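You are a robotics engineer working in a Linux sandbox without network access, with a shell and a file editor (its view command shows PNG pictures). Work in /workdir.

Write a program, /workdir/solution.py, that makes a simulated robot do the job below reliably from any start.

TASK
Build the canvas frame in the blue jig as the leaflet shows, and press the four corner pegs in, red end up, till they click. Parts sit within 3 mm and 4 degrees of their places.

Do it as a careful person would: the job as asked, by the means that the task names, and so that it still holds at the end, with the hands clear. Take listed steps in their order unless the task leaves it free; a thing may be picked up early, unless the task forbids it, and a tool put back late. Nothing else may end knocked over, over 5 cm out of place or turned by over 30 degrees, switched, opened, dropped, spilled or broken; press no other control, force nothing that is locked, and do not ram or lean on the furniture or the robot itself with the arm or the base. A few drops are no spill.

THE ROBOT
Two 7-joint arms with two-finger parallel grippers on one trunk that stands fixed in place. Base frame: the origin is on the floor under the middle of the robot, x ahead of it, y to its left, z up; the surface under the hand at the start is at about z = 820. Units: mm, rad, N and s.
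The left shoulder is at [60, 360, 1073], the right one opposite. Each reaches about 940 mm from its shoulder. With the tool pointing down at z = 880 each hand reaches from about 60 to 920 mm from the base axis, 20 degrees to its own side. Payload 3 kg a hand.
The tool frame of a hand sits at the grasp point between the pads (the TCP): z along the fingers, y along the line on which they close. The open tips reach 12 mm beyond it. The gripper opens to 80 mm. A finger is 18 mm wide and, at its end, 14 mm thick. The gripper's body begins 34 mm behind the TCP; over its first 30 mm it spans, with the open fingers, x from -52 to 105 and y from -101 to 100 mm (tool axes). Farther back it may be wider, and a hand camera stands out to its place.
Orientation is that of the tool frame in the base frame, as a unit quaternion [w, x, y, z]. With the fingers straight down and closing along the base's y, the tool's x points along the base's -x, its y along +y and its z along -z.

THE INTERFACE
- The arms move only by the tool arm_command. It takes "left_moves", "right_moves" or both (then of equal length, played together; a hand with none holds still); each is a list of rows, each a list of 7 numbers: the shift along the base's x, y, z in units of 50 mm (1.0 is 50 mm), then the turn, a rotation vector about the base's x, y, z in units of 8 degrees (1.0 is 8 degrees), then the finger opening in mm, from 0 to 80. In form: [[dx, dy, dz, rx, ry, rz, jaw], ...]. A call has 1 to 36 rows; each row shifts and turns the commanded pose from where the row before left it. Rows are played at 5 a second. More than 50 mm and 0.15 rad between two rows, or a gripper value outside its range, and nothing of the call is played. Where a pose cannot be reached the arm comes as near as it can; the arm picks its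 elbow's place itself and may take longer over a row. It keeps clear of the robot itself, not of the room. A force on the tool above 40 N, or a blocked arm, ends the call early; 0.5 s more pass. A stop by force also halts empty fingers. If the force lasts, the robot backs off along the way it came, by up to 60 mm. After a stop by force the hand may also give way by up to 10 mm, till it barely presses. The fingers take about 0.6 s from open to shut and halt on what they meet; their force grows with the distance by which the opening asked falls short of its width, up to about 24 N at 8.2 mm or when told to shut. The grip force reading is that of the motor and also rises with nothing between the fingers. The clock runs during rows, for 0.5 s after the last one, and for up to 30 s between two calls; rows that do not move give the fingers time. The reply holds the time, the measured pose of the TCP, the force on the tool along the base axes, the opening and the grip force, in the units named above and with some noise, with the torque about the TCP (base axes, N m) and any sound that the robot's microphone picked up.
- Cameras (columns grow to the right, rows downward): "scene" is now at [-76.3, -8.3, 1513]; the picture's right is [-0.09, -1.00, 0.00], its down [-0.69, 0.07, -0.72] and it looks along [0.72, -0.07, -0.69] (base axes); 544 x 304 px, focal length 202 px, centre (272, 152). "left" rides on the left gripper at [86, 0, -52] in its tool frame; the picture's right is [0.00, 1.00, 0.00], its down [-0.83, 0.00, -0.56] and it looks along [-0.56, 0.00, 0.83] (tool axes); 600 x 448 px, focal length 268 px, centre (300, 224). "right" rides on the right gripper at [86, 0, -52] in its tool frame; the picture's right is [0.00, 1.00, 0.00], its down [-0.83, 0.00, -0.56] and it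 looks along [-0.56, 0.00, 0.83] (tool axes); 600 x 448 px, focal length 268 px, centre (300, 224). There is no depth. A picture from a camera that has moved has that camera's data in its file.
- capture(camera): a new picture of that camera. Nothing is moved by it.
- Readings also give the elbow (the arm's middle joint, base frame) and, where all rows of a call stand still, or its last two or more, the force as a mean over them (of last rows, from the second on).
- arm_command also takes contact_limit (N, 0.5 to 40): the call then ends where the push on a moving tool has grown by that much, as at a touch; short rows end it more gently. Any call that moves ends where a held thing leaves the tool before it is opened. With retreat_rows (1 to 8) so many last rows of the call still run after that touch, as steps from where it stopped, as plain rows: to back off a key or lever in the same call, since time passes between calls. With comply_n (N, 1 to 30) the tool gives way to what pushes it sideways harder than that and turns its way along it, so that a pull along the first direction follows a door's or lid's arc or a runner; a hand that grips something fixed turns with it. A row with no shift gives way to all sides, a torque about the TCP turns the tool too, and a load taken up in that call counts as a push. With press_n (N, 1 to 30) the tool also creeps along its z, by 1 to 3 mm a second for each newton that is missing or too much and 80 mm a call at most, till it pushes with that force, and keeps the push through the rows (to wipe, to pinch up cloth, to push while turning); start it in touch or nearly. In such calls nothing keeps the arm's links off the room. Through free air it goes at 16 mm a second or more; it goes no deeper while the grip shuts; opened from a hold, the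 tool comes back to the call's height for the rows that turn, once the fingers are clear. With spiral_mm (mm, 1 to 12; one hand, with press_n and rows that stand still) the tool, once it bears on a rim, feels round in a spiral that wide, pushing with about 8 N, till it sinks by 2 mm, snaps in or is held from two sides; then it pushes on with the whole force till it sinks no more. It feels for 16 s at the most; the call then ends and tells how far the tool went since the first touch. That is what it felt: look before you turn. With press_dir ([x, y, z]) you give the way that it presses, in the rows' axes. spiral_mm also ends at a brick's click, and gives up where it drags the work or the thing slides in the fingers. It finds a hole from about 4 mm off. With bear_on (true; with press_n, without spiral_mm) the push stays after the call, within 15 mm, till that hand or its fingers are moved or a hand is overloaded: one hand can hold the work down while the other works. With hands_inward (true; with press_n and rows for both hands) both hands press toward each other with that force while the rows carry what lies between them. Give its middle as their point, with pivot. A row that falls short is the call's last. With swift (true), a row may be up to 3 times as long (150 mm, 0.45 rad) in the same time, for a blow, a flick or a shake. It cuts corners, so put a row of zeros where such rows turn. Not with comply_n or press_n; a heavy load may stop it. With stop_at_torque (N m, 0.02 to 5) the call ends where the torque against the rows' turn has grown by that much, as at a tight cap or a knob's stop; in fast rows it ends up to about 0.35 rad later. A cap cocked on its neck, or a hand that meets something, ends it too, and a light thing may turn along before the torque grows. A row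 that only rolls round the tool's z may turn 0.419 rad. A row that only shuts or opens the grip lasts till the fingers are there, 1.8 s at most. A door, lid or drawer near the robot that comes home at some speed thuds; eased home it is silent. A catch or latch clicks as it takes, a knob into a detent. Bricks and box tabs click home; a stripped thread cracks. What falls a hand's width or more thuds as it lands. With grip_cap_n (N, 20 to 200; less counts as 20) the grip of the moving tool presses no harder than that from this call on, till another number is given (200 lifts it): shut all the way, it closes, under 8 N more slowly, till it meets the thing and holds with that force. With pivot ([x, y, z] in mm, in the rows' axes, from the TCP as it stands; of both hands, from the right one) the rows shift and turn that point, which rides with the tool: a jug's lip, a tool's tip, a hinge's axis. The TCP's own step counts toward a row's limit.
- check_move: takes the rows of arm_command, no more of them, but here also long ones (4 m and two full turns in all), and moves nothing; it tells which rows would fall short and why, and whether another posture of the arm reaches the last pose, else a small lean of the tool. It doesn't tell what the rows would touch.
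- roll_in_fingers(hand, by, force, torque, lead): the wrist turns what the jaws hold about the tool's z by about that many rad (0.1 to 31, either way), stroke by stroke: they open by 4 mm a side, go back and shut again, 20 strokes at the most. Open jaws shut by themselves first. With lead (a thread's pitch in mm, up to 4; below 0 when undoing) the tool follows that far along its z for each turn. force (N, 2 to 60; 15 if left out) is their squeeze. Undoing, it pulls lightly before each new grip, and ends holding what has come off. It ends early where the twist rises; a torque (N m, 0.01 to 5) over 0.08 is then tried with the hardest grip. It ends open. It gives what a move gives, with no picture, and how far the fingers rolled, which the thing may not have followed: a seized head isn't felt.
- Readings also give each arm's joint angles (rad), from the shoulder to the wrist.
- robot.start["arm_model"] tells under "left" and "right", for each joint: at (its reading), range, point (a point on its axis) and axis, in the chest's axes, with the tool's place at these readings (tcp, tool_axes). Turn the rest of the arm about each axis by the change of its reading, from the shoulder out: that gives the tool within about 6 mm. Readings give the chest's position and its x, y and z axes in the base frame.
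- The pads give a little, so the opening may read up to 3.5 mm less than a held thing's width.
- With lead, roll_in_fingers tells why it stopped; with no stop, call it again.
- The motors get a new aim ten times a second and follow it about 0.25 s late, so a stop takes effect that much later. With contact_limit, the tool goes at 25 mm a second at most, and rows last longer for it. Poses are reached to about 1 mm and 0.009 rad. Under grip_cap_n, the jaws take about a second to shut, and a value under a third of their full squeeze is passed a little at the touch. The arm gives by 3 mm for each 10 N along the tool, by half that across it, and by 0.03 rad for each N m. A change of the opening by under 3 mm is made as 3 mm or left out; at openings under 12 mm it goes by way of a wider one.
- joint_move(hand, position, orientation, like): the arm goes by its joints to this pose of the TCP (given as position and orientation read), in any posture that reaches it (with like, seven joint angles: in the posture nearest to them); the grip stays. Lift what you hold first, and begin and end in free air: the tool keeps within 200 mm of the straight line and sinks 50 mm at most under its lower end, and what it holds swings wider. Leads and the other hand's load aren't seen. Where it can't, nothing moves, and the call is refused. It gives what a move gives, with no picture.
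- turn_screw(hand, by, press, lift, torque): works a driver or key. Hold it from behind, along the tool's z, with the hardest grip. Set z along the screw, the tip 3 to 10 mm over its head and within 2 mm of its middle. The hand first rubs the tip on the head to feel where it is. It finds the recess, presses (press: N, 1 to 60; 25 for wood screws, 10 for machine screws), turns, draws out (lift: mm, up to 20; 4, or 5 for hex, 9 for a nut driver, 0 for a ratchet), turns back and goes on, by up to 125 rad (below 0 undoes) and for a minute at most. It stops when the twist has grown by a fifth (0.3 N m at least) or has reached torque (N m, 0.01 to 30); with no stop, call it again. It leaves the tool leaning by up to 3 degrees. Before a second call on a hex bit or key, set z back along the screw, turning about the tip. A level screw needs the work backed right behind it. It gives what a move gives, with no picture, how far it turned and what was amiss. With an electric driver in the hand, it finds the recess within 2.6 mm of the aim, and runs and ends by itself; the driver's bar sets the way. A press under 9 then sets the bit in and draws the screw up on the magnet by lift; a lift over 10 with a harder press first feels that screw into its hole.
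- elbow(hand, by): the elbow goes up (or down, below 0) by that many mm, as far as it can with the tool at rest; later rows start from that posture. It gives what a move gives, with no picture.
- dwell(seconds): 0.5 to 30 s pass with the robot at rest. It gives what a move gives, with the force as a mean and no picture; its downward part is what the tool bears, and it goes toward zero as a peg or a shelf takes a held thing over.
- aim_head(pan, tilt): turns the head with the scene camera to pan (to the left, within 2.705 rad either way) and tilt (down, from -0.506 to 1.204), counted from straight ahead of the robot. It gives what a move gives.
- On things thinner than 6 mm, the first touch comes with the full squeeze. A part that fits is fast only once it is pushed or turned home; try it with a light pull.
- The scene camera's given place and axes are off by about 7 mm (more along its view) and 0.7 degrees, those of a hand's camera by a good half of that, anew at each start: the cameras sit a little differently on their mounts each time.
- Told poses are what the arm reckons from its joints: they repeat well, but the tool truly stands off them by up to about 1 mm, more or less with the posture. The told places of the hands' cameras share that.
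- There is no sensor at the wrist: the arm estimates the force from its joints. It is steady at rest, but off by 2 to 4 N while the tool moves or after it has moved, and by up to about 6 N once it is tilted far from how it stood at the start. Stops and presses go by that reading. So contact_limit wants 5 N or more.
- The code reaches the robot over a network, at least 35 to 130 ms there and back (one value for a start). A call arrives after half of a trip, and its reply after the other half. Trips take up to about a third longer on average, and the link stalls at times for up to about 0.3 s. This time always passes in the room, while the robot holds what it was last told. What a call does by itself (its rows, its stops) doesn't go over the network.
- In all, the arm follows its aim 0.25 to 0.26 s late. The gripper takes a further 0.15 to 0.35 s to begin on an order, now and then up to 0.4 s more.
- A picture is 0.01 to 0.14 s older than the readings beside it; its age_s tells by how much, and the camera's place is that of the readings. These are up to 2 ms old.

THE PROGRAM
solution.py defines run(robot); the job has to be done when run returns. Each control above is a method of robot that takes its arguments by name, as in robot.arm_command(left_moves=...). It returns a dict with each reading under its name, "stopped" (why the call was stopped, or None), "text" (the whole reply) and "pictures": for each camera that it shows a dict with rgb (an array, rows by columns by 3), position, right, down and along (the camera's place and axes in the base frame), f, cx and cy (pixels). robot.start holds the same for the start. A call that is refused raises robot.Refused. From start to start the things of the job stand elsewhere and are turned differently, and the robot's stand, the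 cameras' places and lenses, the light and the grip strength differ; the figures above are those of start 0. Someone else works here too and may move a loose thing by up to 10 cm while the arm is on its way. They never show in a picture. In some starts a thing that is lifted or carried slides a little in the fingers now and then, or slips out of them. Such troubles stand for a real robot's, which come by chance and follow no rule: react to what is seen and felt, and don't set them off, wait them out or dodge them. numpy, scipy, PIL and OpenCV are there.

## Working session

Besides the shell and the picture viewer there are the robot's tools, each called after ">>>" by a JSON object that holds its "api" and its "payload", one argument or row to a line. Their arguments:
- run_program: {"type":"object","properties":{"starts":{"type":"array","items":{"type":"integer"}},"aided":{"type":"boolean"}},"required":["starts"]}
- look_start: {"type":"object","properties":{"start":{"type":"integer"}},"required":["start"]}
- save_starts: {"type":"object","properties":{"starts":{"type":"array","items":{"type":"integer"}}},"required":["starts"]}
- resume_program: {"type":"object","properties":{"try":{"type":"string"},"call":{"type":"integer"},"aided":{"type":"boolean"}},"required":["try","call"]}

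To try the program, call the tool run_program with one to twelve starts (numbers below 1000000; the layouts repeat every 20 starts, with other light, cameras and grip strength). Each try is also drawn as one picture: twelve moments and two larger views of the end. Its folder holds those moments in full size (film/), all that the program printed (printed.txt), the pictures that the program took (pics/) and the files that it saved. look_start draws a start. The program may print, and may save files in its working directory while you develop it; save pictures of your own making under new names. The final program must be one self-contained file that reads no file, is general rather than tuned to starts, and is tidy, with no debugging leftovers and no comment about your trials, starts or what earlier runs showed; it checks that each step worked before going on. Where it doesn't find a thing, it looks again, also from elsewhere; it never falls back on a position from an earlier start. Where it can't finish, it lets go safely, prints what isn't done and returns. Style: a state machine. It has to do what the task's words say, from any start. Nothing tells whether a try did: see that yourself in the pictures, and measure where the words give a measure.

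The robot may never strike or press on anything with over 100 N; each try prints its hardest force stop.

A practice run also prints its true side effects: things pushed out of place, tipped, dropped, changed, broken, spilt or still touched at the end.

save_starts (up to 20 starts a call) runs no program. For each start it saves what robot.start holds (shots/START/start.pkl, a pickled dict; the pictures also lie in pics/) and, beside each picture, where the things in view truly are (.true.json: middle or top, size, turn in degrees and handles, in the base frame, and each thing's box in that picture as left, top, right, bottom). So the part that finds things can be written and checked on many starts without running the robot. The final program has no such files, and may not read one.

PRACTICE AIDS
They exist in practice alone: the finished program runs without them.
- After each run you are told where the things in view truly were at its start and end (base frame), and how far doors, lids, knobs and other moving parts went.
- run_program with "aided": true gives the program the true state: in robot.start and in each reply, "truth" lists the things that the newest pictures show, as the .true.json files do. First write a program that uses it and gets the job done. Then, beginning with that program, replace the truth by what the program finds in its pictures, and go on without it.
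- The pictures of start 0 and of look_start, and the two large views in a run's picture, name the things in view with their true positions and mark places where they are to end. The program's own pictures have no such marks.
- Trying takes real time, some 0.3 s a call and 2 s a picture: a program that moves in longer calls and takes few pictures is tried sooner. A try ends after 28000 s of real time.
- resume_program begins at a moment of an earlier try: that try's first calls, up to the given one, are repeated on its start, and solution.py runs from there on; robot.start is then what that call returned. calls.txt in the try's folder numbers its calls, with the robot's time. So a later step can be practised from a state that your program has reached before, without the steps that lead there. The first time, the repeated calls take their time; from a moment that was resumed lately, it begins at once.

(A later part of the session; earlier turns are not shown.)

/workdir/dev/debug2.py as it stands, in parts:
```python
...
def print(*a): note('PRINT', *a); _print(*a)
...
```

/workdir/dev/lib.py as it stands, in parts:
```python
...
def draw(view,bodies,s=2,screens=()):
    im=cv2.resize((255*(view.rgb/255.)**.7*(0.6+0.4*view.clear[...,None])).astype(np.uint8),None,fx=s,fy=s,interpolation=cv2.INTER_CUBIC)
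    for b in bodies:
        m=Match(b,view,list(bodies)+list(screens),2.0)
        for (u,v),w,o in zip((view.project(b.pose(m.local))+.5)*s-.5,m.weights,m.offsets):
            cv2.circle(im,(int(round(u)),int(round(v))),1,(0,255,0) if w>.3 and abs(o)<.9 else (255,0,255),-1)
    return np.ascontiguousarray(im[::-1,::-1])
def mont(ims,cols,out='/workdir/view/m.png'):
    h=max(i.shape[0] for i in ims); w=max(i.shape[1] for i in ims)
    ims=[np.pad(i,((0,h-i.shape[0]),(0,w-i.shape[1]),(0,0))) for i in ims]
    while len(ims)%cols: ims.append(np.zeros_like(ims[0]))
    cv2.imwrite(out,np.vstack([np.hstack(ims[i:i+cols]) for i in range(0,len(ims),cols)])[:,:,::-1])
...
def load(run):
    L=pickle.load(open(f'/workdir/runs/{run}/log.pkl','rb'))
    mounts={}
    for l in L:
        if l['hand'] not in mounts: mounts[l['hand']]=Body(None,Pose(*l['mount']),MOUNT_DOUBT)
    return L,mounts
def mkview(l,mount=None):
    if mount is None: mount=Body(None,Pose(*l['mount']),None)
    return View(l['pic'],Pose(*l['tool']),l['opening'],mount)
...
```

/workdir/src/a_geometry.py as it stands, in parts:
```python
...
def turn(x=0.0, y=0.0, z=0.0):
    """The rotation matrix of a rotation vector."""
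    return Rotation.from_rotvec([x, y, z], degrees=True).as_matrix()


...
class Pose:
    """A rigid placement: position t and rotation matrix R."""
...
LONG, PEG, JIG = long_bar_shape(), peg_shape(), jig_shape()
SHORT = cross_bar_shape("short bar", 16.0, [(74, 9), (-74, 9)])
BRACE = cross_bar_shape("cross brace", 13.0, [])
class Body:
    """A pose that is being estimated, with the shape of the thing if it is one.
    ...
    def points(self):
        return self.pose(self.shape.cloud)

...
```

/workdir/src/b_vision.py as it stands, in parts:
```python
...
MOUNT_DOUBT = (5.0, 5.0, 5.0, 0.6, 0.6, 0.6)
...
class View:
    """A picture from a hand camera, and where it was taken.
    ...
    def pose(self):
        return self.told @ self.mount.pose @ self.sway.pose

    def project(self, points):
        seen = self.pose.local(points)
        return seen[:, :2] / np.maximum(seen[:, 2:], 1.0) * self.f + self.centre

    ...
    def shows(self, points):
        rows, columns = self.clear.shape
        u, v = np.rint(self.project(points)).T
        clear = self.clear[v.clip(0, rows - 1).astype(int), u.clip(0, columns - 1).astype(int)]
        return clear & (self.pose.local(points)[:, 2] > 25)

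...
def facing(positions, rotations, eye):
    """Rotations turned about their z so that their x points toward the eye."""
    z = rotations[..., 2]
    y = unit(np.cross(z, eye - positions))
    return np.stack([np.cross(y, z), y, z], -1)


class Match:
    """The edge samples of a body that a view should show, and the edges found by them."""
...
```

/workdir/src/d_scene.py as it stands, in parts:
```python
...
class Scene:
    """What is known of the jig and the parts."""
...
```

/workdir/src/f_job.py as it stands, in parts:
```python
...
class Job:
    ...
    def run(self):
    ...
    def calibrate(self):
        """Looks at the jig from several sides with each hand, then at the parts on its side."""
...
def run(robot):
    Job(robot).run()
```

View /workdir/start0/pics/000_scene.png

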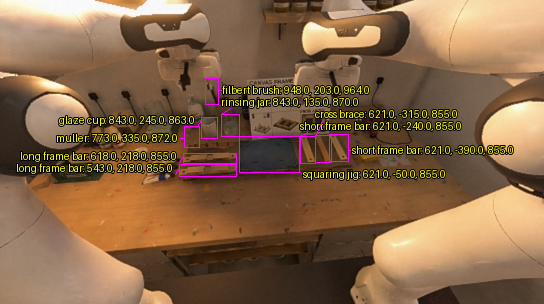

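```bash
cd /workdir; cut -c1-200 runs/009_start4/out.txt | grep -v "discover False" | sed -n 191,260p; python3 - <<'E'
exec(open('/workdir/dev/lib.py').read())
L,m=load('009_start4')
print(len(L))
print([(i,l['tag'][:4],l['hand'][0]) for i,l in enumerate(L)])
ims=[]
for i in [7,8,14,15,18,24]:
    v=mkview(L[i]); ims.append(draw(v,[],1))
mont(ims,3)
E
```

```text
[519]   follow True short [  -0.3 -339.9    3.4] y-0.1 t0.4 m0.84 | sh[   0 -340    4]y0t0
[521]   follow True short [  -0.4 -340.1    3.3] y-0.1 t0.8 m0.81 | sh[   0 -340    4]y0t0
[521] GRASP right short bar r #331 pic110
[527] CARRY right short bar r #334 pic110
[528]   held True m0.66 [-0.2  0.   0.5] [-0.4  0.1 -0.1] w 31.2
[534] INSERT right short bar r #338 pic111
[534]   held True m0.63 [-0.2  0.1  0.2] [-0.2 -0.2 -0.1] w 31.2
[534]   sight miss [ -0.3  -1.1 -28.3] [-0.4  0.6 -0.2] goal [  -1.  -104.5    8.7]
[535]   held True m0.72 [-0.2  0.1  0.1] [-0.3 -0.3 -0.1] w 31.2
[535]   sight miss [  0.4   0.8 -12.4] [-0.3  0.1 -0.2] goal [  -0.9 -103.7    8.6]
[537]   held True m0.75 [-0.2  0.1  0.1] [-0.4 -0.2 -0.1] w 31.2
[537]   sight miss [ -0.4  -0.6 -12.4] [ 0.3 -0.2  0.3] goal [  -1.1 -104.     8.7]
[538]   held True m0.75 [-0.2  0.1  0.2] [-0.5 -0.3 -0.1] w 31.2
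[538]   sight miss [ -0.4  -0.2 -12.5] [-0.2 -0.  -0.1] goal [  -1.1 -103.9    8.7]
[541]    call 347 stopped in row 6 (right hand): the force on the tool changed by as muc
[541]   lowered [  -0.9 -104.1    9. ] tool miss [-0.2  0.2 -3.3] [0.  0.2 0.2] F [0.2, 1.5, 1.3] | sh[  -1 -104   10]y0t0
[541] RELEASE right short bar r #347 pic115
[545]   follow True short [  -1.2 -104.4    9.7] y-0.5 t0.4 m0.82 | sh[  -1 -104   10]y0t0
[545] SEARCH far right peg r #350 pic116
[551]   discover True False peg [ -97.3 -106.2    6.4] y-0.1 t2.0 m0.49 | pe[ 80 189   9]y-90t0
[551]   discover True False peg [ -97.2 -117.6    6.2] y-0.1 t4.2 m0.47 | pe[ 80 189   9]y-90t0
[551]   discover True True peg [-97.4 -96.2  22.1] y-0.1 t0.6 m0.47 | pe[ 80 189   9]y-90t0
[563]   follow False peg [ -97.3 -106.2    6.4] y-0.1 t2.0 m0.36 | pe[ 80 189   9]y-90t0
[563]   follow False peg [ -97.2 -117.6    6.2] y-0.1 t4.2 m0.38 | pe[ 80 189   9]y-90t0
[563]   follow True peg [-97.1 -90.6  23. ] y0.0 t0.7 m0.36 | pe[ 80 189   9]y-90t0
[563]   discover True False peg [-97.1 -82.7  -2.3] y0.0 t2.1 m0.55 | pe[ 80 189   9]y-90t0
[563]   discover True True peg [-96.6 -90.2   5.7] y-0.3 t6.2 m0.49 | pe[ 80 189   9]y-90t0
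[572]   discover True False peg [-78.  458.    1.1] y0.2 t12.5 m0.48 | pe[ 80 345   9]y-90t0
[572]   ALL lo[-75   0  10]y-90t0 sh[  0 104  10]y0t0 lo[73  0 10]y-90t0 sh[  -1 -104   10]y0t0 cr[ 0  0 10]y0t0 pe[ 80 345   9]y-90t0 pe[ 80 293   9]y-90t0 pe[ 80 241   9]y-90t0 pe[ 80 189   9]y-90t0
[572] APPROACH far right peg l #368 pic124
[572] MAKE_ROOM far right peg l #368 pic124
[572] SEARCH far right peg l #368 pic124
[580]   follow False peg [-97.1 -90.6  23. ] y0.0 t0.7 m0.18 | pe[ 80 189   9]y-90t0
[580]   follow False peg [-97.1 -82.7  -2.3] y0.0 t2.1 m0.19 | pe[ 80 189   9]y-90t0
[580]   follow False peg [-96.6 -90.2   5.7] y-0.3 t6.2 m0.33 | pe[ 80 189   9]y-90t0
[595]   discover True False peg [-96.  -91.2   7.9] y-0.0 t7.5 m0.47 | pe[ 80 189   9]y-90t0
[600]   discover True False peg [ -96.7 -102.1   11.6] y0.0 t2.3 m0.53 | pe[ 80 189   9]y-90t0
[600]   discover True True peg [-97.2 -81.9  13.7] y-0.3 t6.9 m0.49 | pe[ 80 189   9]y-90t0
[600]   ALL lo[-75   0  10]y-90t0 sh[  0 104  10]y0t0 lo[73  0 10]y-90t0 sh[  -1 -104   10]y0t0 cr[ 0  0 10]y0t0 pe[ 80 345   9]y-90t0 pe[ 80 293   9]y-90t0 pe[ 80 241   9]y-90t0 pe[ 80 189   9]y-90t0
[600] APPROACH far right peg r #389 pic134
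[600] MAKE_ROOM far right peg r #389 pic134
[600] SEARCH far right peg r #389 pic134
[606]   follow False peg [-96.  -91.2   7.9] y-0.0 t7.5 m0.33 | pe[ 80 189   9]y-90t0
[606]   follow False peg [ -96.7 -102.1   11.6] y0.0 t2.3 m0.17 | pe[ 80 189   9]y-90t0
[606]   follow False peg [-97.2 -81.9  13.7] y-0.3 t6.9 m0.26 | pe[ 80 189   9]y-90t0
[627]   discover True False peg [-97.4 -86.8   4. ] y0.0 t9.6 m0.47 | pe[ 80 189   9]y-90t0
[627]   discover True True peg [ -96.9 -109.8   -0.3] y0.1 t0.8 m0.50 | pe[ 80 189   9]y-90t0
[627]   discover True True peg [ -96.9 -102.8   12.1] y-0.0 t1.3 m0.48 | pe[ 80 189   9]y-90t0
[627]   ALL lo[-75   0  10]y-90t0 sh[  0 104  10]y0t0 lo[73  0 10]y-90t0 sh[  -1 -104   10]y0t0 cr[ 0  0 10]y0t0 pe[ 80 345   9]y-90t0 pe[ 80 293   9]y-90t0 pe[ 80 241   9]y-90t0 pe[ 80 189   9]y-90t0
[627] APPROACH far right peg r #409 pic144
[627] MAKE_ROOM far right peg r #409 pic144
[627] SEARCH far right peg r #409 pic144
[633]   follow False peg [-97.4 -86.8   4. ] y0.0 t9.6 m0.25 | pe[ 80 189   9]y-90t0
[633]   follow False peg [ -96.9 -109.8   -0.3] y0.1 t0.8 m0.30 | pe[ 80 189   9]y-90t0
[633]   follow False peg [ -96.9 -102.8   12.1] y-0.0 t1.3 m0.18 | pe[ 80 189   9]y-90t0
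[648]   discover True False peg [-96.3 -91.5   7.1] y-0.5 t10.0 m0.46 | pe[ 80 189   9]y-90t0
[648]   discover True False peg [ -96.3 -106.7    6. ] y-0.3 t5.5 m0.46 | pe[ 80 189   9]y-90t0
[654]   discover True False peg [-97.  -97.2  -1.3] y-0.0 t2.5 m0.61 | pe[ 80 189   9]y-90t0
[654]   ALL lo[-75   0  10]y-90t0 sh[  0 104  10]y0t0 lo[73  0 10]y-90t0 sh[  -1 -104   10]y0t0 cr[ 0  0 10]y0t0 pe[ 80 345   9]y-90t0 pe[ 80 293   9]y-90t0 pe[ 80 241   9]y-90t0 pe[ 80 189   9]y-90t0
[654] APPROACH far right peg r #429 pic154
[654] MAKE_ROOM far right peg r #429 pic154
[654] SEARCH far right peg r #429 pic154
[659]   follow False peg [-96.3 -91.5   7.1] y-0.5 t10.0 m0.32 | pe[ 80 189   9]y-90t0
[659]   follow False peg [ -96.3 -106.7    6. ] y-0.3 t5.5 m0.31 | pe[ 80 189   9]y-90t0
[659]   follow False peg [-97.  -97.2  -1.3] y-0.0 t2.5 m0.32 | pe[ 80 189   9]y-90t0
[669]   discover True False peg [-95.6 126.6   1.9] y-0.0 t2.3 m0.45 | pe[ 80 189   9]y-90t0
[674]   discover True False peg [-95.5 -92.4  10.6] y0.2 t4.9 m0.47 | pe[ 80 189   9]y-90t0
[674]   discover True False peg [ -95.5 -109.1    8. ] y-0.1 t0.6 m0.46 | pe[ 80 189   9]y-90t0
[674]   ALL lo[-75   0  10]y-90t0 sh[  0 104  10]y0t0 lo[73  0 10]y-90t0 sh[  -1 -104   10]y0t0 cr[ 0  0 10]y0t0 pe[ 80 345   9]y-90t0 pe[ 80 293   9]y-90t0 pe[ 80 241   9]y-90t0 pe[ 80 189   9]y-90t0
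[674] APPROACH far right peg r #445 pic162
217
[(0, 'find', 'r'), (1, 'find', 'l'), (2, 'cali', 'r'), (3, 'cali', 'r'), (4, 'cali', 'r'), (5, 'cali', 'r'), (6, 'cali', 'r'), (7, 'cali', 'r'), (8, 'cali', 'r'), (9, 'cali', 'l'), (10, 'cali', 'l'), (11, 'cali', 'l'), (12, 'cali', 'l'), (13, 'cali', 'l'), (14, 'cali', 'l'), (15, 'cali', 'l'), (16, 'appr', 'r'), (17, 'appr', 'r'), (18, 'carr', 'r'), (19, 'inse', 'r'), (20, 'inse', 'r'), (21, 'rele', 'r'), (22, 'appr', 'l'), (23, 'appr', 'l'), (24, 'carr', 'l'), (25, 'inse', 'l'), (26, 'inse', 'l'), (27, 'inse', 'l'), (28, 'inse', 'l'), (29, 'inse', 'l'), (30, 'inse', 'l'), (31, 'inse', 'l'), (32, 'inse', 'l'), (33, 'inse', 'l'), (34, 'inse', 'l'), (35, 'inse', 'l'), (36, 'inse', 'l'), (37, 'inse', 'l'), (38, 'inse', 'l'), (39, 'inse', 'l'), (40, 'inse', 'l'), (41, 'rele', 'l'), (42, 'sear', 'r'), (43, 'sear', 'r'), (44, 'sear', 'r'), (45, 'sear', 'r'), (46, 'sear', 'r'), (47, 'sear', 'r'), (48, 'sear', 'r'), (49, 'sear', 'r'), (50, 'sear', 'l'), (51, 'sear', 'l'), (52, 'sear', 'r'), (53, 'sear', 'r'), (54, 'sear', 'r'), (55, 'sear', 'r'), (56, 'sear', 'r'), (57, 'sear', 'r'), (58, 'sear', 'r'), (59, 'sear', 'r'), (60, 'sear', 'l'), (61, 'sear', 'l'), (62, 'sear', 'l'), (63, 'sear', 'l'), (64, 'appr', 'r'), (65, 'appr', 'r'), (66, 'carr', 'r'), (67, 'inse', 'r'), (68, 'inse', 'r'), (69, 'inse', 'r'), (70, 'inse', 'r'), (71, 'rele', 'r'), (72, 'sear', 'r'), (73, 'sear', 'r'), (74, 'sear', 'r'), (75, 'sear', 'r'), (76, 'sear', 'r'), (77, 'sear', 'r'), (78, 'sear', 'r'), (79, 'sear', 'r'), (80, 'sear', 'r'), (81, 'sear', 'r'), (82, 'sear', 'l'), (83, 'sear', 'l'), (84, 'sear', 'r'), (85, 'sear', 'r'), (86, 'sear', 'l'), (87, 'sear', 'l'), (88, 'sear', 'r'), (89, 'sear', 'r'), (90, 'sear', 'l'), (91, 'sear', 'l'), (92, 'sear', 'r'),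 (93, 'sear', 'r'), (94, 'appr', 'r'), (95, 'appr', 'r'), (96, 'carr', 'r'), (97, 'inse', 'r'), (98, 'inse', 'r'), (99, 'inse', 'r'), (100, 'inse', 'r'), (101, 'rele', 'r'), (102, 'appr', 'r'), (103, 'appr', 'r'), (104, 'carr', 'r'), (105, 'inse', 'r'), (106, 'inse', 'r'), (107, 'rele', 'r'), (108, 'appr', 'r'), (109, 'appr', 'r'), (110, 'carr', 'r'), (111, 'inse', 'r'), (112, 'inse', 'r'), (113, 'inse', 'r'), (114, 'inse', 'r'), (115, 'rele', 'r'), (116, 'sear', 'r'), (117, 'sear', 'r'), (118, 'sear', 'r'), (119, 'sear', 'r'), (120, 'sear', 'r'), (121, 'sear', 'r'), (122, 'sear', 'l'), (123, 'sear', 'l'), (124, 'sear', 'r'), (125, 'sear', 'r'), (126, 'sear', 'r'), (127, 'sear', 'r'), (128, 'sear', 'r'), (129, 'sear', 'r'), (130, 'sear', 'r'), (131, 'sear', 'r'), (132, 'sear', 'r'), (133, 'sear', 'r'), (134, 'sear', 'r'), (135, 'sear', 'r'), (136, 'sear', 'r'), (137, 'sear', 'r'), (138, 'sear', 'r'), (139, 'sear', 'r'), (140, 'sear', 'r'), (141, 'sear', 'r'), (142, 'sear', 'r'), (143, 'sear', 'r'), (144, 'sear', 'r'), (145, 'sear', 'r'), (146, 'sear', 'r'), (147, 'sear', 'r'), (148, 'sear', 'r'), (149, 'sear', 'r'), (150, 'sear', 'r'), (151, 'sear', 'r'), (152, 'sear', 'r'), (153, 'sear', 'r'), (154, 'sear', 'r'), (155, 'sear', 'r'), (156, 'sear', 'r'), (157, 'sear', 'r'), (158, 'sear', 'r'), (159, 'sear', 'r'), (160, 'sear', 'r'), (161, 'sear', 'r'), (162, 'sear', 'r'), (163, 'sear', 'r'), (164, 'sear', 'r'), (165, 'sear', 'r'), (166, 'sear', 'r'), (167, 'sear', 'r'), (168, 'sear', 'r'), (169, 'sear', 'r'), (170, 'sear', 'r'), (171, 'sear', 'r'), (172, 'sear', 'r'), (173, 'sear', 'r'), (174, 'sear', 'r'), (175, 'sear', 'r'), (176, 'sear', 'l'), (177, 'sear', 'l'), (178, 'appr', 'r'), (179, 'sear', 'r'), (180, 'sear', 'r'), (181, 'sear', 'r'), (182, 'sear', 'r'), (183, 'sear',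 'r'), (184, 'sear', 'r'), (185, 'sear', 'r'), (186, 'sear', 'r'), (187, 'sear', 'r'), (188, 'sear', 'r'), (189, 'sear', 'r'), (190, 'sear', 'r'), (191, 'sear', 'r'), (192, 'sear', 'r'), (193, 'sear', 'l'), (194, 'sear', 'l'), (195, 'sear', 'l'), (196, 'sear', 'l'), (197, 'sear', 'r'), (198, 'sear', 'r'), (199, 'sear', 'r'), (200, 'sear', 'r'), (201, 'sear', 'r'), (202, 'sear', 'r'), (203, 'sear', 'r'), (204, 'sear', 'r'), (205, 'sear', 'r'), (206, 'sear', 'r'), (207, 'sear', 'r'), (208, 'sear', 'r'), (209, 'sear', 'r'), (210, 'sear', 'r'), (211, 'sear', 'r'), (212, 'sear', 'r'), (213, 'sear', 'r'), (214, 'sear', 'r'), (215, 'sear', 'r'), (216, 'sear', 'r')]
```

View /workdir/view/m.png

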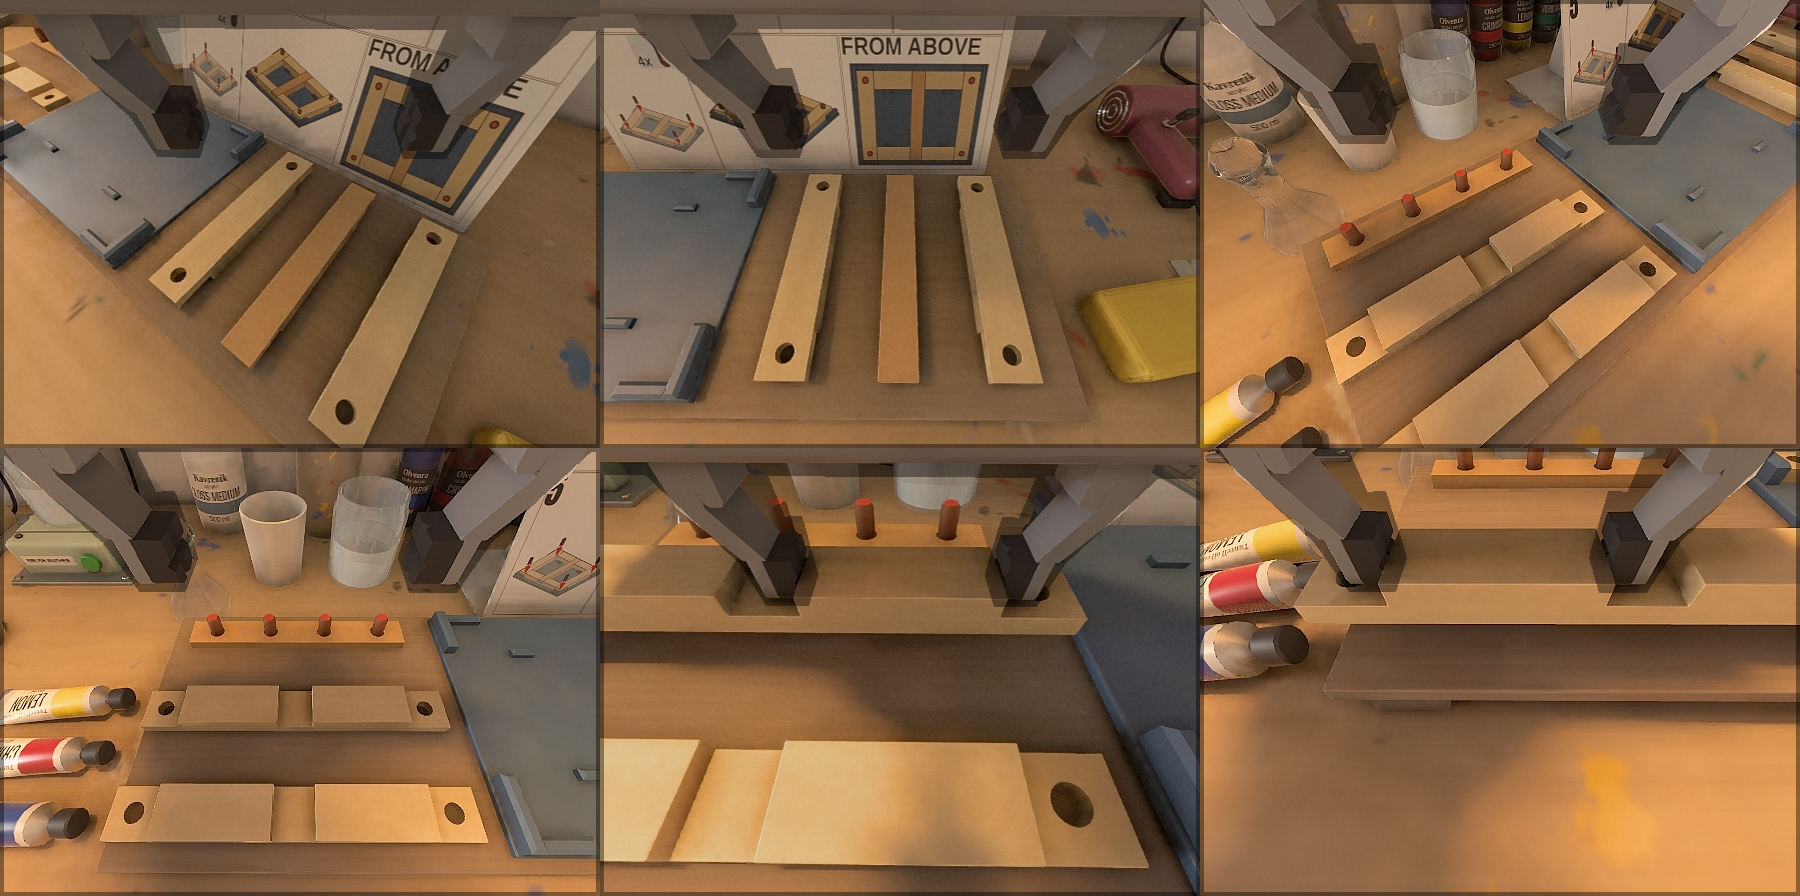

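```bash
cd /workdir; cat dev/t4.py | head -40; python3 - <<'E'
exec(open('/workdir/dev/lib.py').read())
for r in ['008_start0','008_start3']:
    L,m=load(r)
    print([(i,l['tag'][:5],l['hand'][0]) for i,l in enumerate(L)])
print(L[12]['truth'][:30])
E
```

```text
exec(open('/workdir/dev/t3.py').read().split("A={}")[0])
L,M=load('008_start11'); J=jig_truth(L)
views=[mkview(l,M[l['hand']]) for l in L if l['tag'].startswith('cal') and l['hand']=='right']
jig=Body(JIG,Pose(J),(.01,.01,.01,.01,.01,.01))
s=[lock(jig,v,15) for v in views]
adjust([jig],views,[M['right']]+[v.sway for v in views],reaches=(2,2,1.5,1.5))
a=draw(views[4],[jig],3); views[4].sway.pose=Pose(); b=draw(views[4],[jig],3)
mont([a[650:1344,:],draw(views[0],[jig],3)[400:1300]],1)
[(0, '', 'l'), (1, '', 'r'), (2, 'cal0,', 'l'), (3, 'cal0,', 'l'), (4, 'cal0,', 'l'), (5, 'cal0,', 'l'), (6, 'cal0,', 'l'), (7, 'cal20', 'l'), (8, 'cal-2', 'l'), (9, 'cal0,', 'l'), (10, 'cal0,', 'l'), (11, 'cal0,', 'l'), (12, 'side', 'l'), (13, 'side', 'l'), (14, 'hover', 'l'), (15, 'hover', 'l'), (16, 'hover', 'l'), (17, 'hover', 'l'), (18, 'cal0,', 'r'), (19, 'cal0,', 'r'), (20, 'cal0,', 'r'), (21, 'cal0,', 'r'), (22, 'cal0,', 'r'), (23, 'cal20', 'r'), (24, 'cal-2', 'r'), (25, 'cal0,', 'r'), (26, 'cal0,', 'r'), (27, 'cal0,', 'r'), (28, 'side', 'r'), (29, 'side', 'r'), (30, 'hover', 'r'), (31, 'hover', 'r'), (32, 'hover', 'r')]
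[(0, '', 'l'), (1, '', 'r'), (2, 'cal0,', 'l'), (3, 'cal0,', 'l'), (4, 'cal0,', 'l'), (5, 'cal0,', 'l'), (6, 'cal0,', 'l'), (7, 'cal20', 'l'), (8, 'cal-2', 'l'), (9, 'cal0,', 'l'), (10, 'cal0,', 'l'), (11, 'cal0,', 'l'), (12, 'side', 'l'), (13, 'side', 'l'), (14, 'hover', 'l'), (15, 'hover', 'l'), (16, 'hover', 'l'), (17, 'hover', 'l'), (18, 'cal0,', 'r'), (19, 'cal0,', 'r'), (20, 'cal0,', 'r'), (21, 'cal0,', 'r'), (22, 'cal0,', 'r'), (23, 'cal20', 'r'), (24, 'cal-2', 'r'), (25, 'cal0,', 'r'), (26, 'cal0,', 'r'), (27, 'cal0,', 'r'), (28, 'side', 'r'), (29, 'side', 'r'), (30, 'hover', 'r'), (31, 'hover', 'r'), (32, 'hover', 'r')]
[{'name': 'squaring jig', 'centre': [571.0, -100.0, 855.0], 'size': [264.0, 204.0, 19.0], 'yaw': -90.0, 'tilt': 0, 'foot_top_z': [846.0, 865.0]}, {'name': 'long frame bar', 'centre': [493.0, 168.0, 855.0], 'size': [240.0, 32.0, 18.0], 'yaw': -90.0, 'tilt': 0, 'foot_top_z': [846.0, 864.0]}, {'name': 'short frame bar', 'centre': [571.0, -290.0, 855.0], 'size': [180.0, 32.0, 18.0], 'yaw': 0.0, 'tilt': 0, 'foot_top_z': [846.0, 864.0]}, {'name': 'long frame bar', 'centre': [568.0, 168.0, 855.0], 'size': [240.0, 32.0, 18.0], 'yaw': -90.0, 'tilt': 0, 'foot_top_z': [846.0, 864.0]}, {'name': 'short frame bar', 'centre': [571.0, -440.0, 855.0], 'size': [180.0, 32.0, 18.0], 'yaw': 0.0, 'tilt': 0, 'foot_top_z': [846.0, 864.0]}, {'name': 'cross brace', 'centre': [571.0, -365.0, 855.0], 'size': [180.0, 26.0, 18.0], 'yaw': 0.0, 'tilt': 0, 'foot_top_z': [846.0, 864.0]}, {'name': 'corner peg', 'centre': [651.0, 245.0, 860.0], 'size': [12.0, 12.0, 28.0], 'yaw': -90.0, 'tilt': 0, 'foot_top_z': [846.0, 874.0]}, {'name': 'corner peg', 'centre': [651.0, 193.0, 860.0], 'size': [12.0, 12.0, 28.0], 'yaw': -90.0, 'tilt': 0, 'foot_top_z': [846.0, 874.0]}, {'name': 'corner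 peg', 'centre': [651.0, 141.0, 860.0], 'size': [12.0, 12.0, 28.0], 'yaw': -90.0, 'tilt': 0, 'foot_top_z': [846.0, 874.0]}, {'name': 'corner peg', 'centre': [651.0, 89.0, 860.0], 'size': [12.0, 12.0, 28.0], 'yaw': -90.0, 'tilt': 0, 'foot_top_z': [846.0, 874.0]}, {'name': 'tube cap', 'centre': [536.0, 321.0, 841.0], 'size': [19.0, 19.0, 14.0], 'yaw': 91.0, 'tilt': 81, 'foot_top_z': [831.0, 852.0]}, {'name': 'tube cap', 'centre': [584.0, 321.0, 841.0], 'size': [19.0, 19.0, 14.0], 'yaw': 91.0, 'tilt': 81, 'foot_top_z': [831.0, 852.0]}, {'name': 'tube cap', 'centre': [488.0, 321.0, 841.0], 'size': [19.0, 19.0, 14.0], 'yaw': 91.0, 'tilt': 81, 'foot_top_z': [831.0, 852.0]}, {'name': 'sponge', 'centre': [523.0, -575.0, 838.0], 'corners': [[545.0, -524.0, 833.0], [486.0, -534.0, 843.0], [501.0, -626.0, 833.0], [560.0, -617.0, 844.0]], 'top_z': 855.0}, {'name': 'muller', 'centre': [723.0, 285.0, 872.0], 'size': [70.0, 70.0, 104.0], 'yaw': -90.0, 'tilt': 0, 'foot_top_z': [820.0, 924.0]}, {'name': 'glaze cup', 'centre': [793.0, 195.0, 863.0], 'size': [76.0, 76.0, 85.0], 'yaw': -90.0, 'tilt': 0, 'foot_top_z': [820.0, 905.0]}]
```

```bash
cd /workdir; cat > dev/lib.py <<'E'
import pickle,sys,time,glob,os
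for f in sorted(glob.glob('/workdir/src/[a-e]_*.py')): exec(compile(open(f).read(),f,'exec'))
np.set_printoptions(suppress=True,linewidth=200,precision=2)
def draw(view,bodies,s=2,screens=(),shade=True):
    im=cv2.resize((255*(view.rgb/255.)**.7*(0.6+0.4*view.clear[...,None] if shade else 1)).astype(np.uint8),None,fx=s,fy=s,interpolation=cv2.INTER_CUBIC)
    for b in bodies:
        m=Match(b,view,list(bodies)+list(screens),2.0)
        for (u,v),w,o in zip((view.project(b.pose(m.local))+.5)*s-.5,m.weights,m.offsets):
            cv2.circle(im,(int(round(u)),int(round(v))),1,(0,255,0) if w>.3 and abs(o)<.9 else (255,0,255),-1)
    return np.ascontiguousarray(im[::-1,::-1])
def crop(view,point,r=40,s=4,bodies=(),screens=()):
    im=draw(view,bodies,s,screens)[::-1,::-1]
    im=np.pad(im,((r*s,r*s),(r*s,r*s),(0,0)))
    u,v=np.rint(view.project(np.array([point]))[0]).astype(int).clip(0,[599,447])*s
    return np.ascontiguousarray(im[v:v+2*r*s,u:u+2*r*s][::-1,::-1])
def label(im,t):
    cv2.putText(im,str(t),(3,14),cv2.FONT_HERSHEY_SIMPLEX,.5,(255,255,255),1); return im
def mont(ims,cols,out='/workdir/view/m.png'):
    h=max(i.shape[0] for i in ims); w=max(i.shape[1] for i in ims)
    ims=[np.pad(i,((0,h-i.shape[0]),(0,w-i.shape[1]),(0,0))) for i in ims]
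    while len(ims)%cols: ims.append(np.zeros_like(ims[0]))
    cv2.imwrite(out,np.vstack([np.hstack(ims[i:i+cols]) for i in range(0,len(ims),cols)])[:,:,::-1])
def rawlog(run): return pickle.load(open(glob.glob(f'/workdir/runs/{run}*/log.pkl')[0],'rb'))
def mkview(l,mount=None):
    if mount is None: mount=Body(None,Pose(*l['mount']),None)
    return View(l['pic'],Pose(*l['tool']),l['opening'],mount)
def jig_truth(L):
    for l in L:
        for t in l['truth']:
            if 'jig' in t['name']: return np.array(t['centre'])*[1,1,0]+[0,0,852]
KIND={'long frame bar':LONG,'short frame bar':SHORT,'cross brace':BRACE,'corner peg':PEG}
def true_bodies(l,dz=-1.3):
    return [Body(KIND[t['name']],Pose(np.array(t['centre'])+[0,0,dz],turn(z=t['yaw']))) for t in l['truth'] if t['name'] in KIND]
def load(run):
    """log with calibrated mounts filled in, and the jig"""
    L=rawlog(run); c=glob.glob(f'/workdir/runs/{run}*/')[0]+'cal.pkl'
    if not os.path.exists(c):
        sc=Scene(); sc.jig=Body(JIG,Pose(jig_truth(L)),(10,10,10,.05,.05,2)); earlier=[]; M={}
        for h in ('right','left'):
            ls=[l for l in L if l['hand']==h and l['tag'].startswith('cal')]
            if run.startswith('009'): ls=ls[:5]
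            m=Body(None,Pose(*ls[0]['mount']),MOUNT_DOUBT); vs=[mkview(l,m) for l in ls]
            sc.calibrate(vs,earlier); earlier+=vs; M[h]=(m.pose.t,m.pose.R)
        pickle.dump((M,(sc.jig.pose.t,sc.jig.pose.R)),open(c,'wb'))
    M,j=pickle.load(open(c,'rb'))
    if run.startswith('008'):
        for l in L: l['mount']=M[l['hand']]
    return L,Body(JIG,Pose(*j),(1,1,1,.05,.05,.3))
R8=['008_start0','008_start3','008_start5','008_start11','008_start15','008_start19']
E
cat > dev/p1.py <<'E'
exec(open('/workdir/dev/lib.py').read())
ims=[]
for r in R8:
    L,jig=load(r); print(r,jig.pose.t)
    for i in (12,13,16,17):
        v=mkview(L[i]); pegs=[b for b in true_bodies(L[i]) if b.shape is PEG and v.shows(b.points()).all()]
        if not pegs: continue
        def col(p): 
            return cv2.remap(v.smooth,np.float32(v.project(np.array(p)))[None],None,cv2.INTER_LINEAR)[0].mean(0)
        def f(c): return f"{c.round().astype(int)} rg{np.log((c[0]+5)/(c[1]+5)):.2f} gb{np.log((c[1]+5)/(c[2]+5)):.2f}"
        b=pegs[len(pegs)//2]; P=Pose(b.pose.t,facing(b.pose.t,b.pose.R,v.pose.t))
        if i in (12,17): print(' ',i,'top',f(col(P([(0,0,14)]))),'body',f(col(P([(6,0,4),(5,2,6),(5,-2,6)]))),'rack',f(col(b.pose([(0,20,-5),(0,-20,-5)]))),'board',f(col(b.pose([(-40,20,-14),(-40,-20,-14)]))),'med',f(np.median(v.rgb.reshape(-1,3),0)))
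        ims.append(crop(v,b.pose.t,35,4))
mont(ims,6)
E
python3 dev/p1.py
```

```text
008_start0 [620.75 -49.5  851.57]
  12 top [249  66  36] rg1.27 gb0.55 body [102  46  18] rg0.73 gb0.80 rack [180  75  40] rg0.83 gb0.57 board [193 117  58] rg0.48 gb0.67 med [174 122  77] rg0.34 gb0.44
  17 top [133  36  22] rg1.22 gb0.40 body [83 37 15] rg0.74 gb0.76 rack [105  64  35] rg0.47 gb0.54 board [99 61 33] rg0.46 gb0.54 med [135  94  53] rg0.35 gb0.53
008_start3 [ 571.02 -100.3   851.06]
  12 top [195  48  26] rg1.32 gb0.54 body [70 31 12] rg0.73 gb0.76 rack [133  50  24] rg0.92 gb0.64 board [140  82  35] rg0.52 gb0.78 med [123  87  51] rg0.33 gb0.50
  17 top [100  26  16] rg1.22 gb0.40 body [76 35 14] rg0.70 gb0.73 rack [116  71  35] rg0.46 gb0.66 board [79 48 24] rg0.47 gb0.61 med [115  77  41] rg0.38 gb0.58
008_start5 [ 620.89 -149.94  851.29]
  12 top [237  65  38] rg1.24 gb0.49 body [102  47  21] rg0.73 gb0.67 rack [168  69  37] rg0.85 gb0.56 board [184 112  53] rg0.48 gb0.70 med [175 124  79] rg0.33 gb0.43
  17 top [123  31  21] rg1.27 gb0.33 body [92 45 23] rg0.67 gb0.56 rack [146  90  45] rg0.46 gb0.63 board [128  77  40] rg0.49 gb0.61 med [147 102  56] rg0.35 gb0.56
008_start11 [570.54 -50.19 851.17]
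  12 top [248  63  38] rg1.31 gb0.46 body [106  49  21] rg0.73 gb0.73 rack [180  72  37] rg0.87 gb0.61 board [180 106  51] rg0.51 gb0.68 med [173 113  70] rg0.41 gb0.45
  17 top [169  45  29] rg1.25 gb0.38 body [125  61  31] rg0.68 gb0.60 rack [154  93  49] rg0.48 gb0.60 board [124  74  39] rg0.49 gb0.59 med [167 107  59] rg0.43 gb0.56
008_start15 [670.69  50.3  851.54]
  12 top [200  51  26] rg1.30 gb0.58 body [79 37 14] rg0.69 gb0.79 rack [137  54  25] rg0.88 gb0.66 board [151  91  41] rg0.48 gb0.73 med [123  90  57] rg0.30 gb0.43
  17 top [110  31  19] rg1.17 gb0.38 body [84 44 23] rg0.59 gb0.57 rack [89 57 29] rg0.43 gb0.59 board [84 53 28] rg0.43 gb0.57 med [127  91  50] rg0.32 gb0.56
008_start19 [570.84  49.86 851.59]
  12 top [219  56  30] rg1.31 gb0.56 body [80 36 13] rg0.73 gb0.84 rack [154  60  31] rg0.89 gb0.59 board [162  96  45] rg0.51 gb0.70 med [145 100  62] rg0.36 gb0.45
  17 top [117  26  15] rg1.36 gb0.47 body [62 28 11] rg0.70 gb0.75 rack [72 44 24] rg0.46 gb0.51 board [77 45 23] rg0.51 gb0.58 med [128  85  45] rg0.39 gb0.59
```

View /workdir/view/m.png

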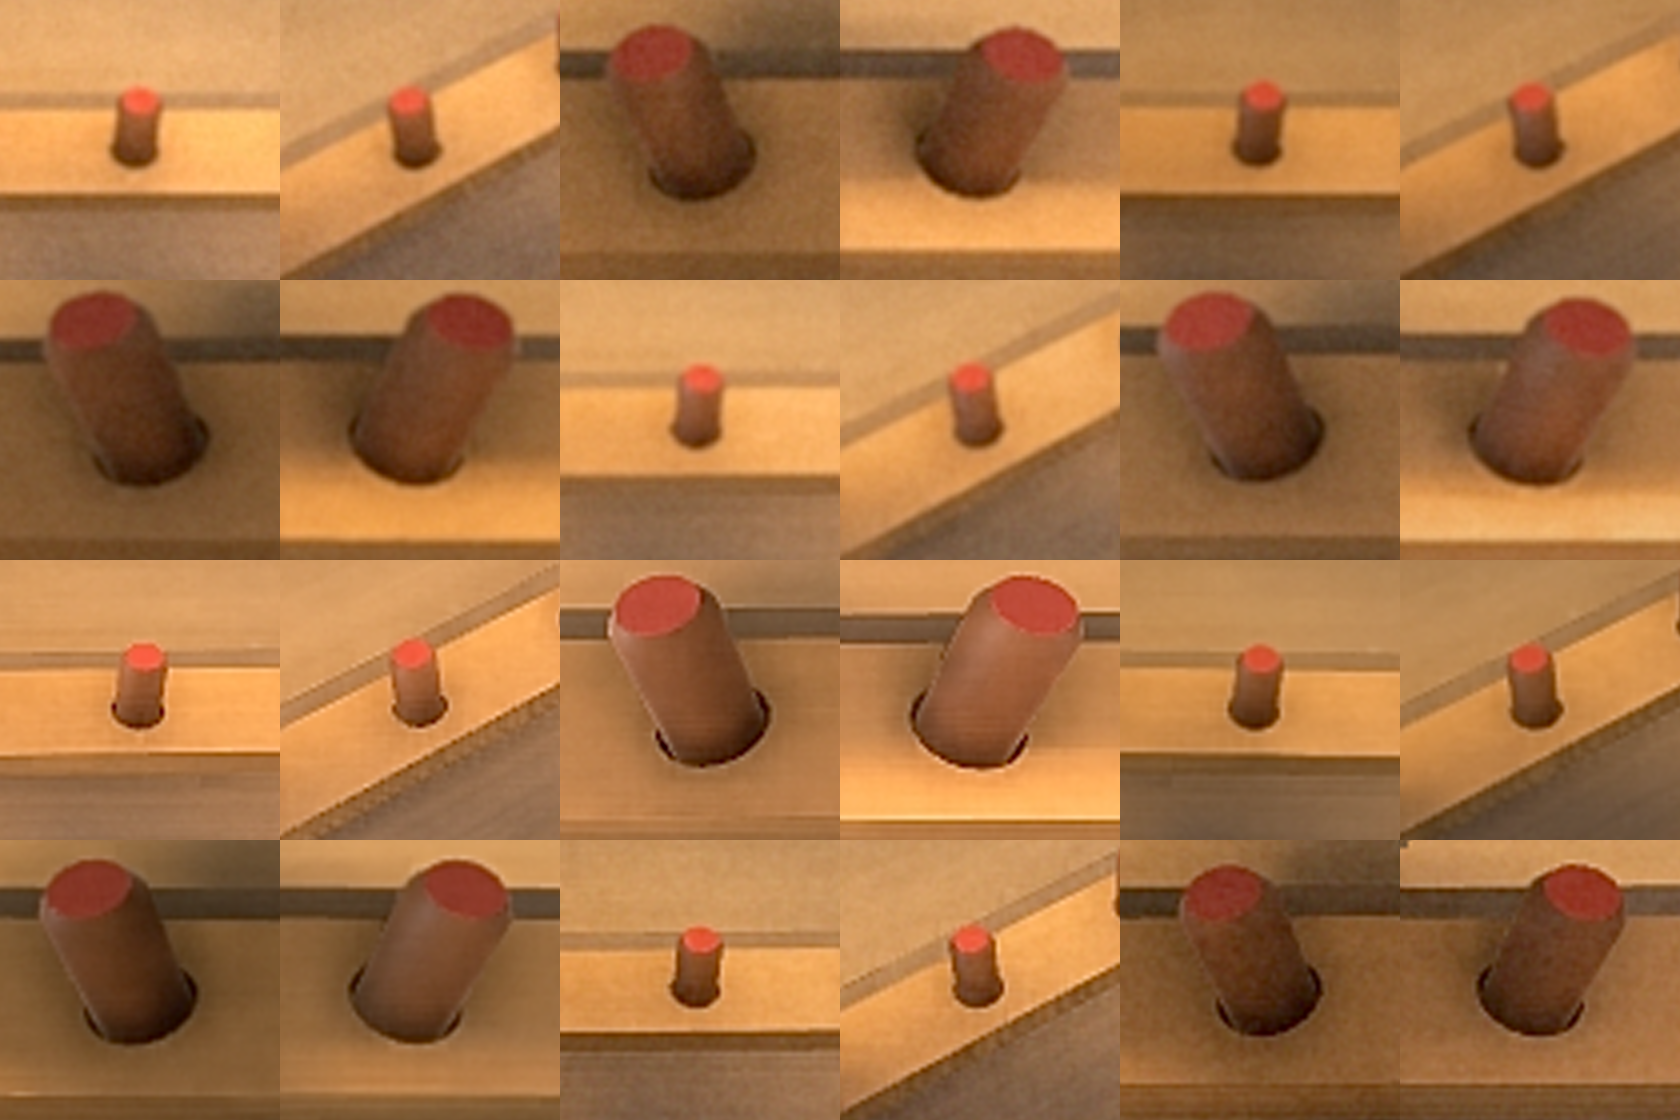

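```bash
cd /workdir; python3 - <<'E'
exec(open('/workdir/dev/lib.py').read())
L=rawlog('007_start7'); print([(i,l['tag'],l['hand'][0]) for i,l in enumerate(L)][-14:])
print([ (t['name'],t['centre'],t['yaw'],t['tilt']) for t in L[-1]['reply']['truth'] if 'peg' in t['name']])
ims=[]
for l in L[-3:]:
    rgb=l['pic']['rgb'].astype(np.float32); s=cv2.GaussianBlur(rgb,(0,0),1.0)
    rg=np.log((s[...,0]+5)/(s[...,1]+5))
    ims.append(np.ascontiguousarray((255*(rgb/255)**.7).astype(np.uint8)[::-1,::-1]))
    ims.append(np.ascontiguousarray(cv2.applyColorMap(np.uint8(np.clip((rg-0.2)/1.1,0,1)*255),cv2.COLORMAP_JET)[::-1,::-1,::-1]))
mont(ims[0::2]+ims[1::2],3)
E
tail -20 runs/007_start7/out.txt | cut -c1-200
```

```text
[(0, 'pre', 'l'), (1, 'pre', 'l'), (2, 'pre', 'r'), (3, 'pre', 'r'), (4, 'pre', 'r'), (5, 'pre', 'l'), (6, 'pre', 'l'), (7, 'pre', 'l'), (8, 'pre', 'l'), (9, 'end', 'l')]
[('corner peg', [645.0, -153.0, 872.0], -92.0, 0), ('corner peg', [497.0, 54.0, 871.0], -90.0, 2), ('corner peg', [598.0, 18.0, 858.0], 118.0, 90), ('corner peg', [497.0, -154.0, 871.0], -90.0, 1)]
     down (array([ -0.7,   0.4, -14.9]), -90.0, 1) w 10.6 t 111.7
peg (80, 241)
     gripped (array([  1.2,   0.1, -14.9]), -90.0, 0) w 10.6 t 121.0
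     lifted (array([  1.1,  -0.3, -14.2]), -90.0, 0) w 10.6 t 122.1
     carried (array([  0.7,  -0.4, -15.4]), -90.0, 0) w 10.6 t 124.1
     over (array([  1.1,   0. , -14.8]), -90.0, 0) w 10.6 t 125.1
     down (array([  0.9,   0.3, -15.1]), -90.0, 0) w 10.6 t 127.4
peg (80, 293)
     gripped (array([  1.6,   0.1, -14.4]), -90.0, 0) w 10.8 t 137.2
     lifted (array([  1.1,  -0.1, -14.4]), -90.0, 0) w 10.8 t 138.3
     carried (array([  1. ,  -0.2, -14. ]), -90.0, 0) w 10.8 t 141.5
     over (array([  0.9,   0.4, -13.7]), -90.0, 0) w 10.8 t 142.3
     down (array([  1. ,   0.4, -14.2]), -90.0, 2) w 10.8 t 144.7
peg (80, 345)
     gripped (array([  1.5,  -0.4, -14.9]), -90.0, 1) w 10.8 t 153.7
     lifted (array([  1.9,  -0.2, -14.4]), -90.0, 1) w 10.6 t 154.8
     carried (array([  1.6,  -0.1, -15.3]), -92.0, 1) w 10.6 t 160.0
     over (array([  2. ,   0.1, -14.9]), -92.0, 1) w 10.6 t 160.8
     down (array([  1.1,   0.1, -15.1]), -92.0, 1) w 10.6 t 163.1
    ALL [('squari', [0, 0, 855], -90, 0), ('long f', [-74, 0, 861], -90, 0), ('short ', [0, 104, 861], 0, 0), ('long f', [74, 0, 861], -90, 0), ('short ', [-1, -103, 861], 0, 0), ('cross ', [0, 0, 861
```

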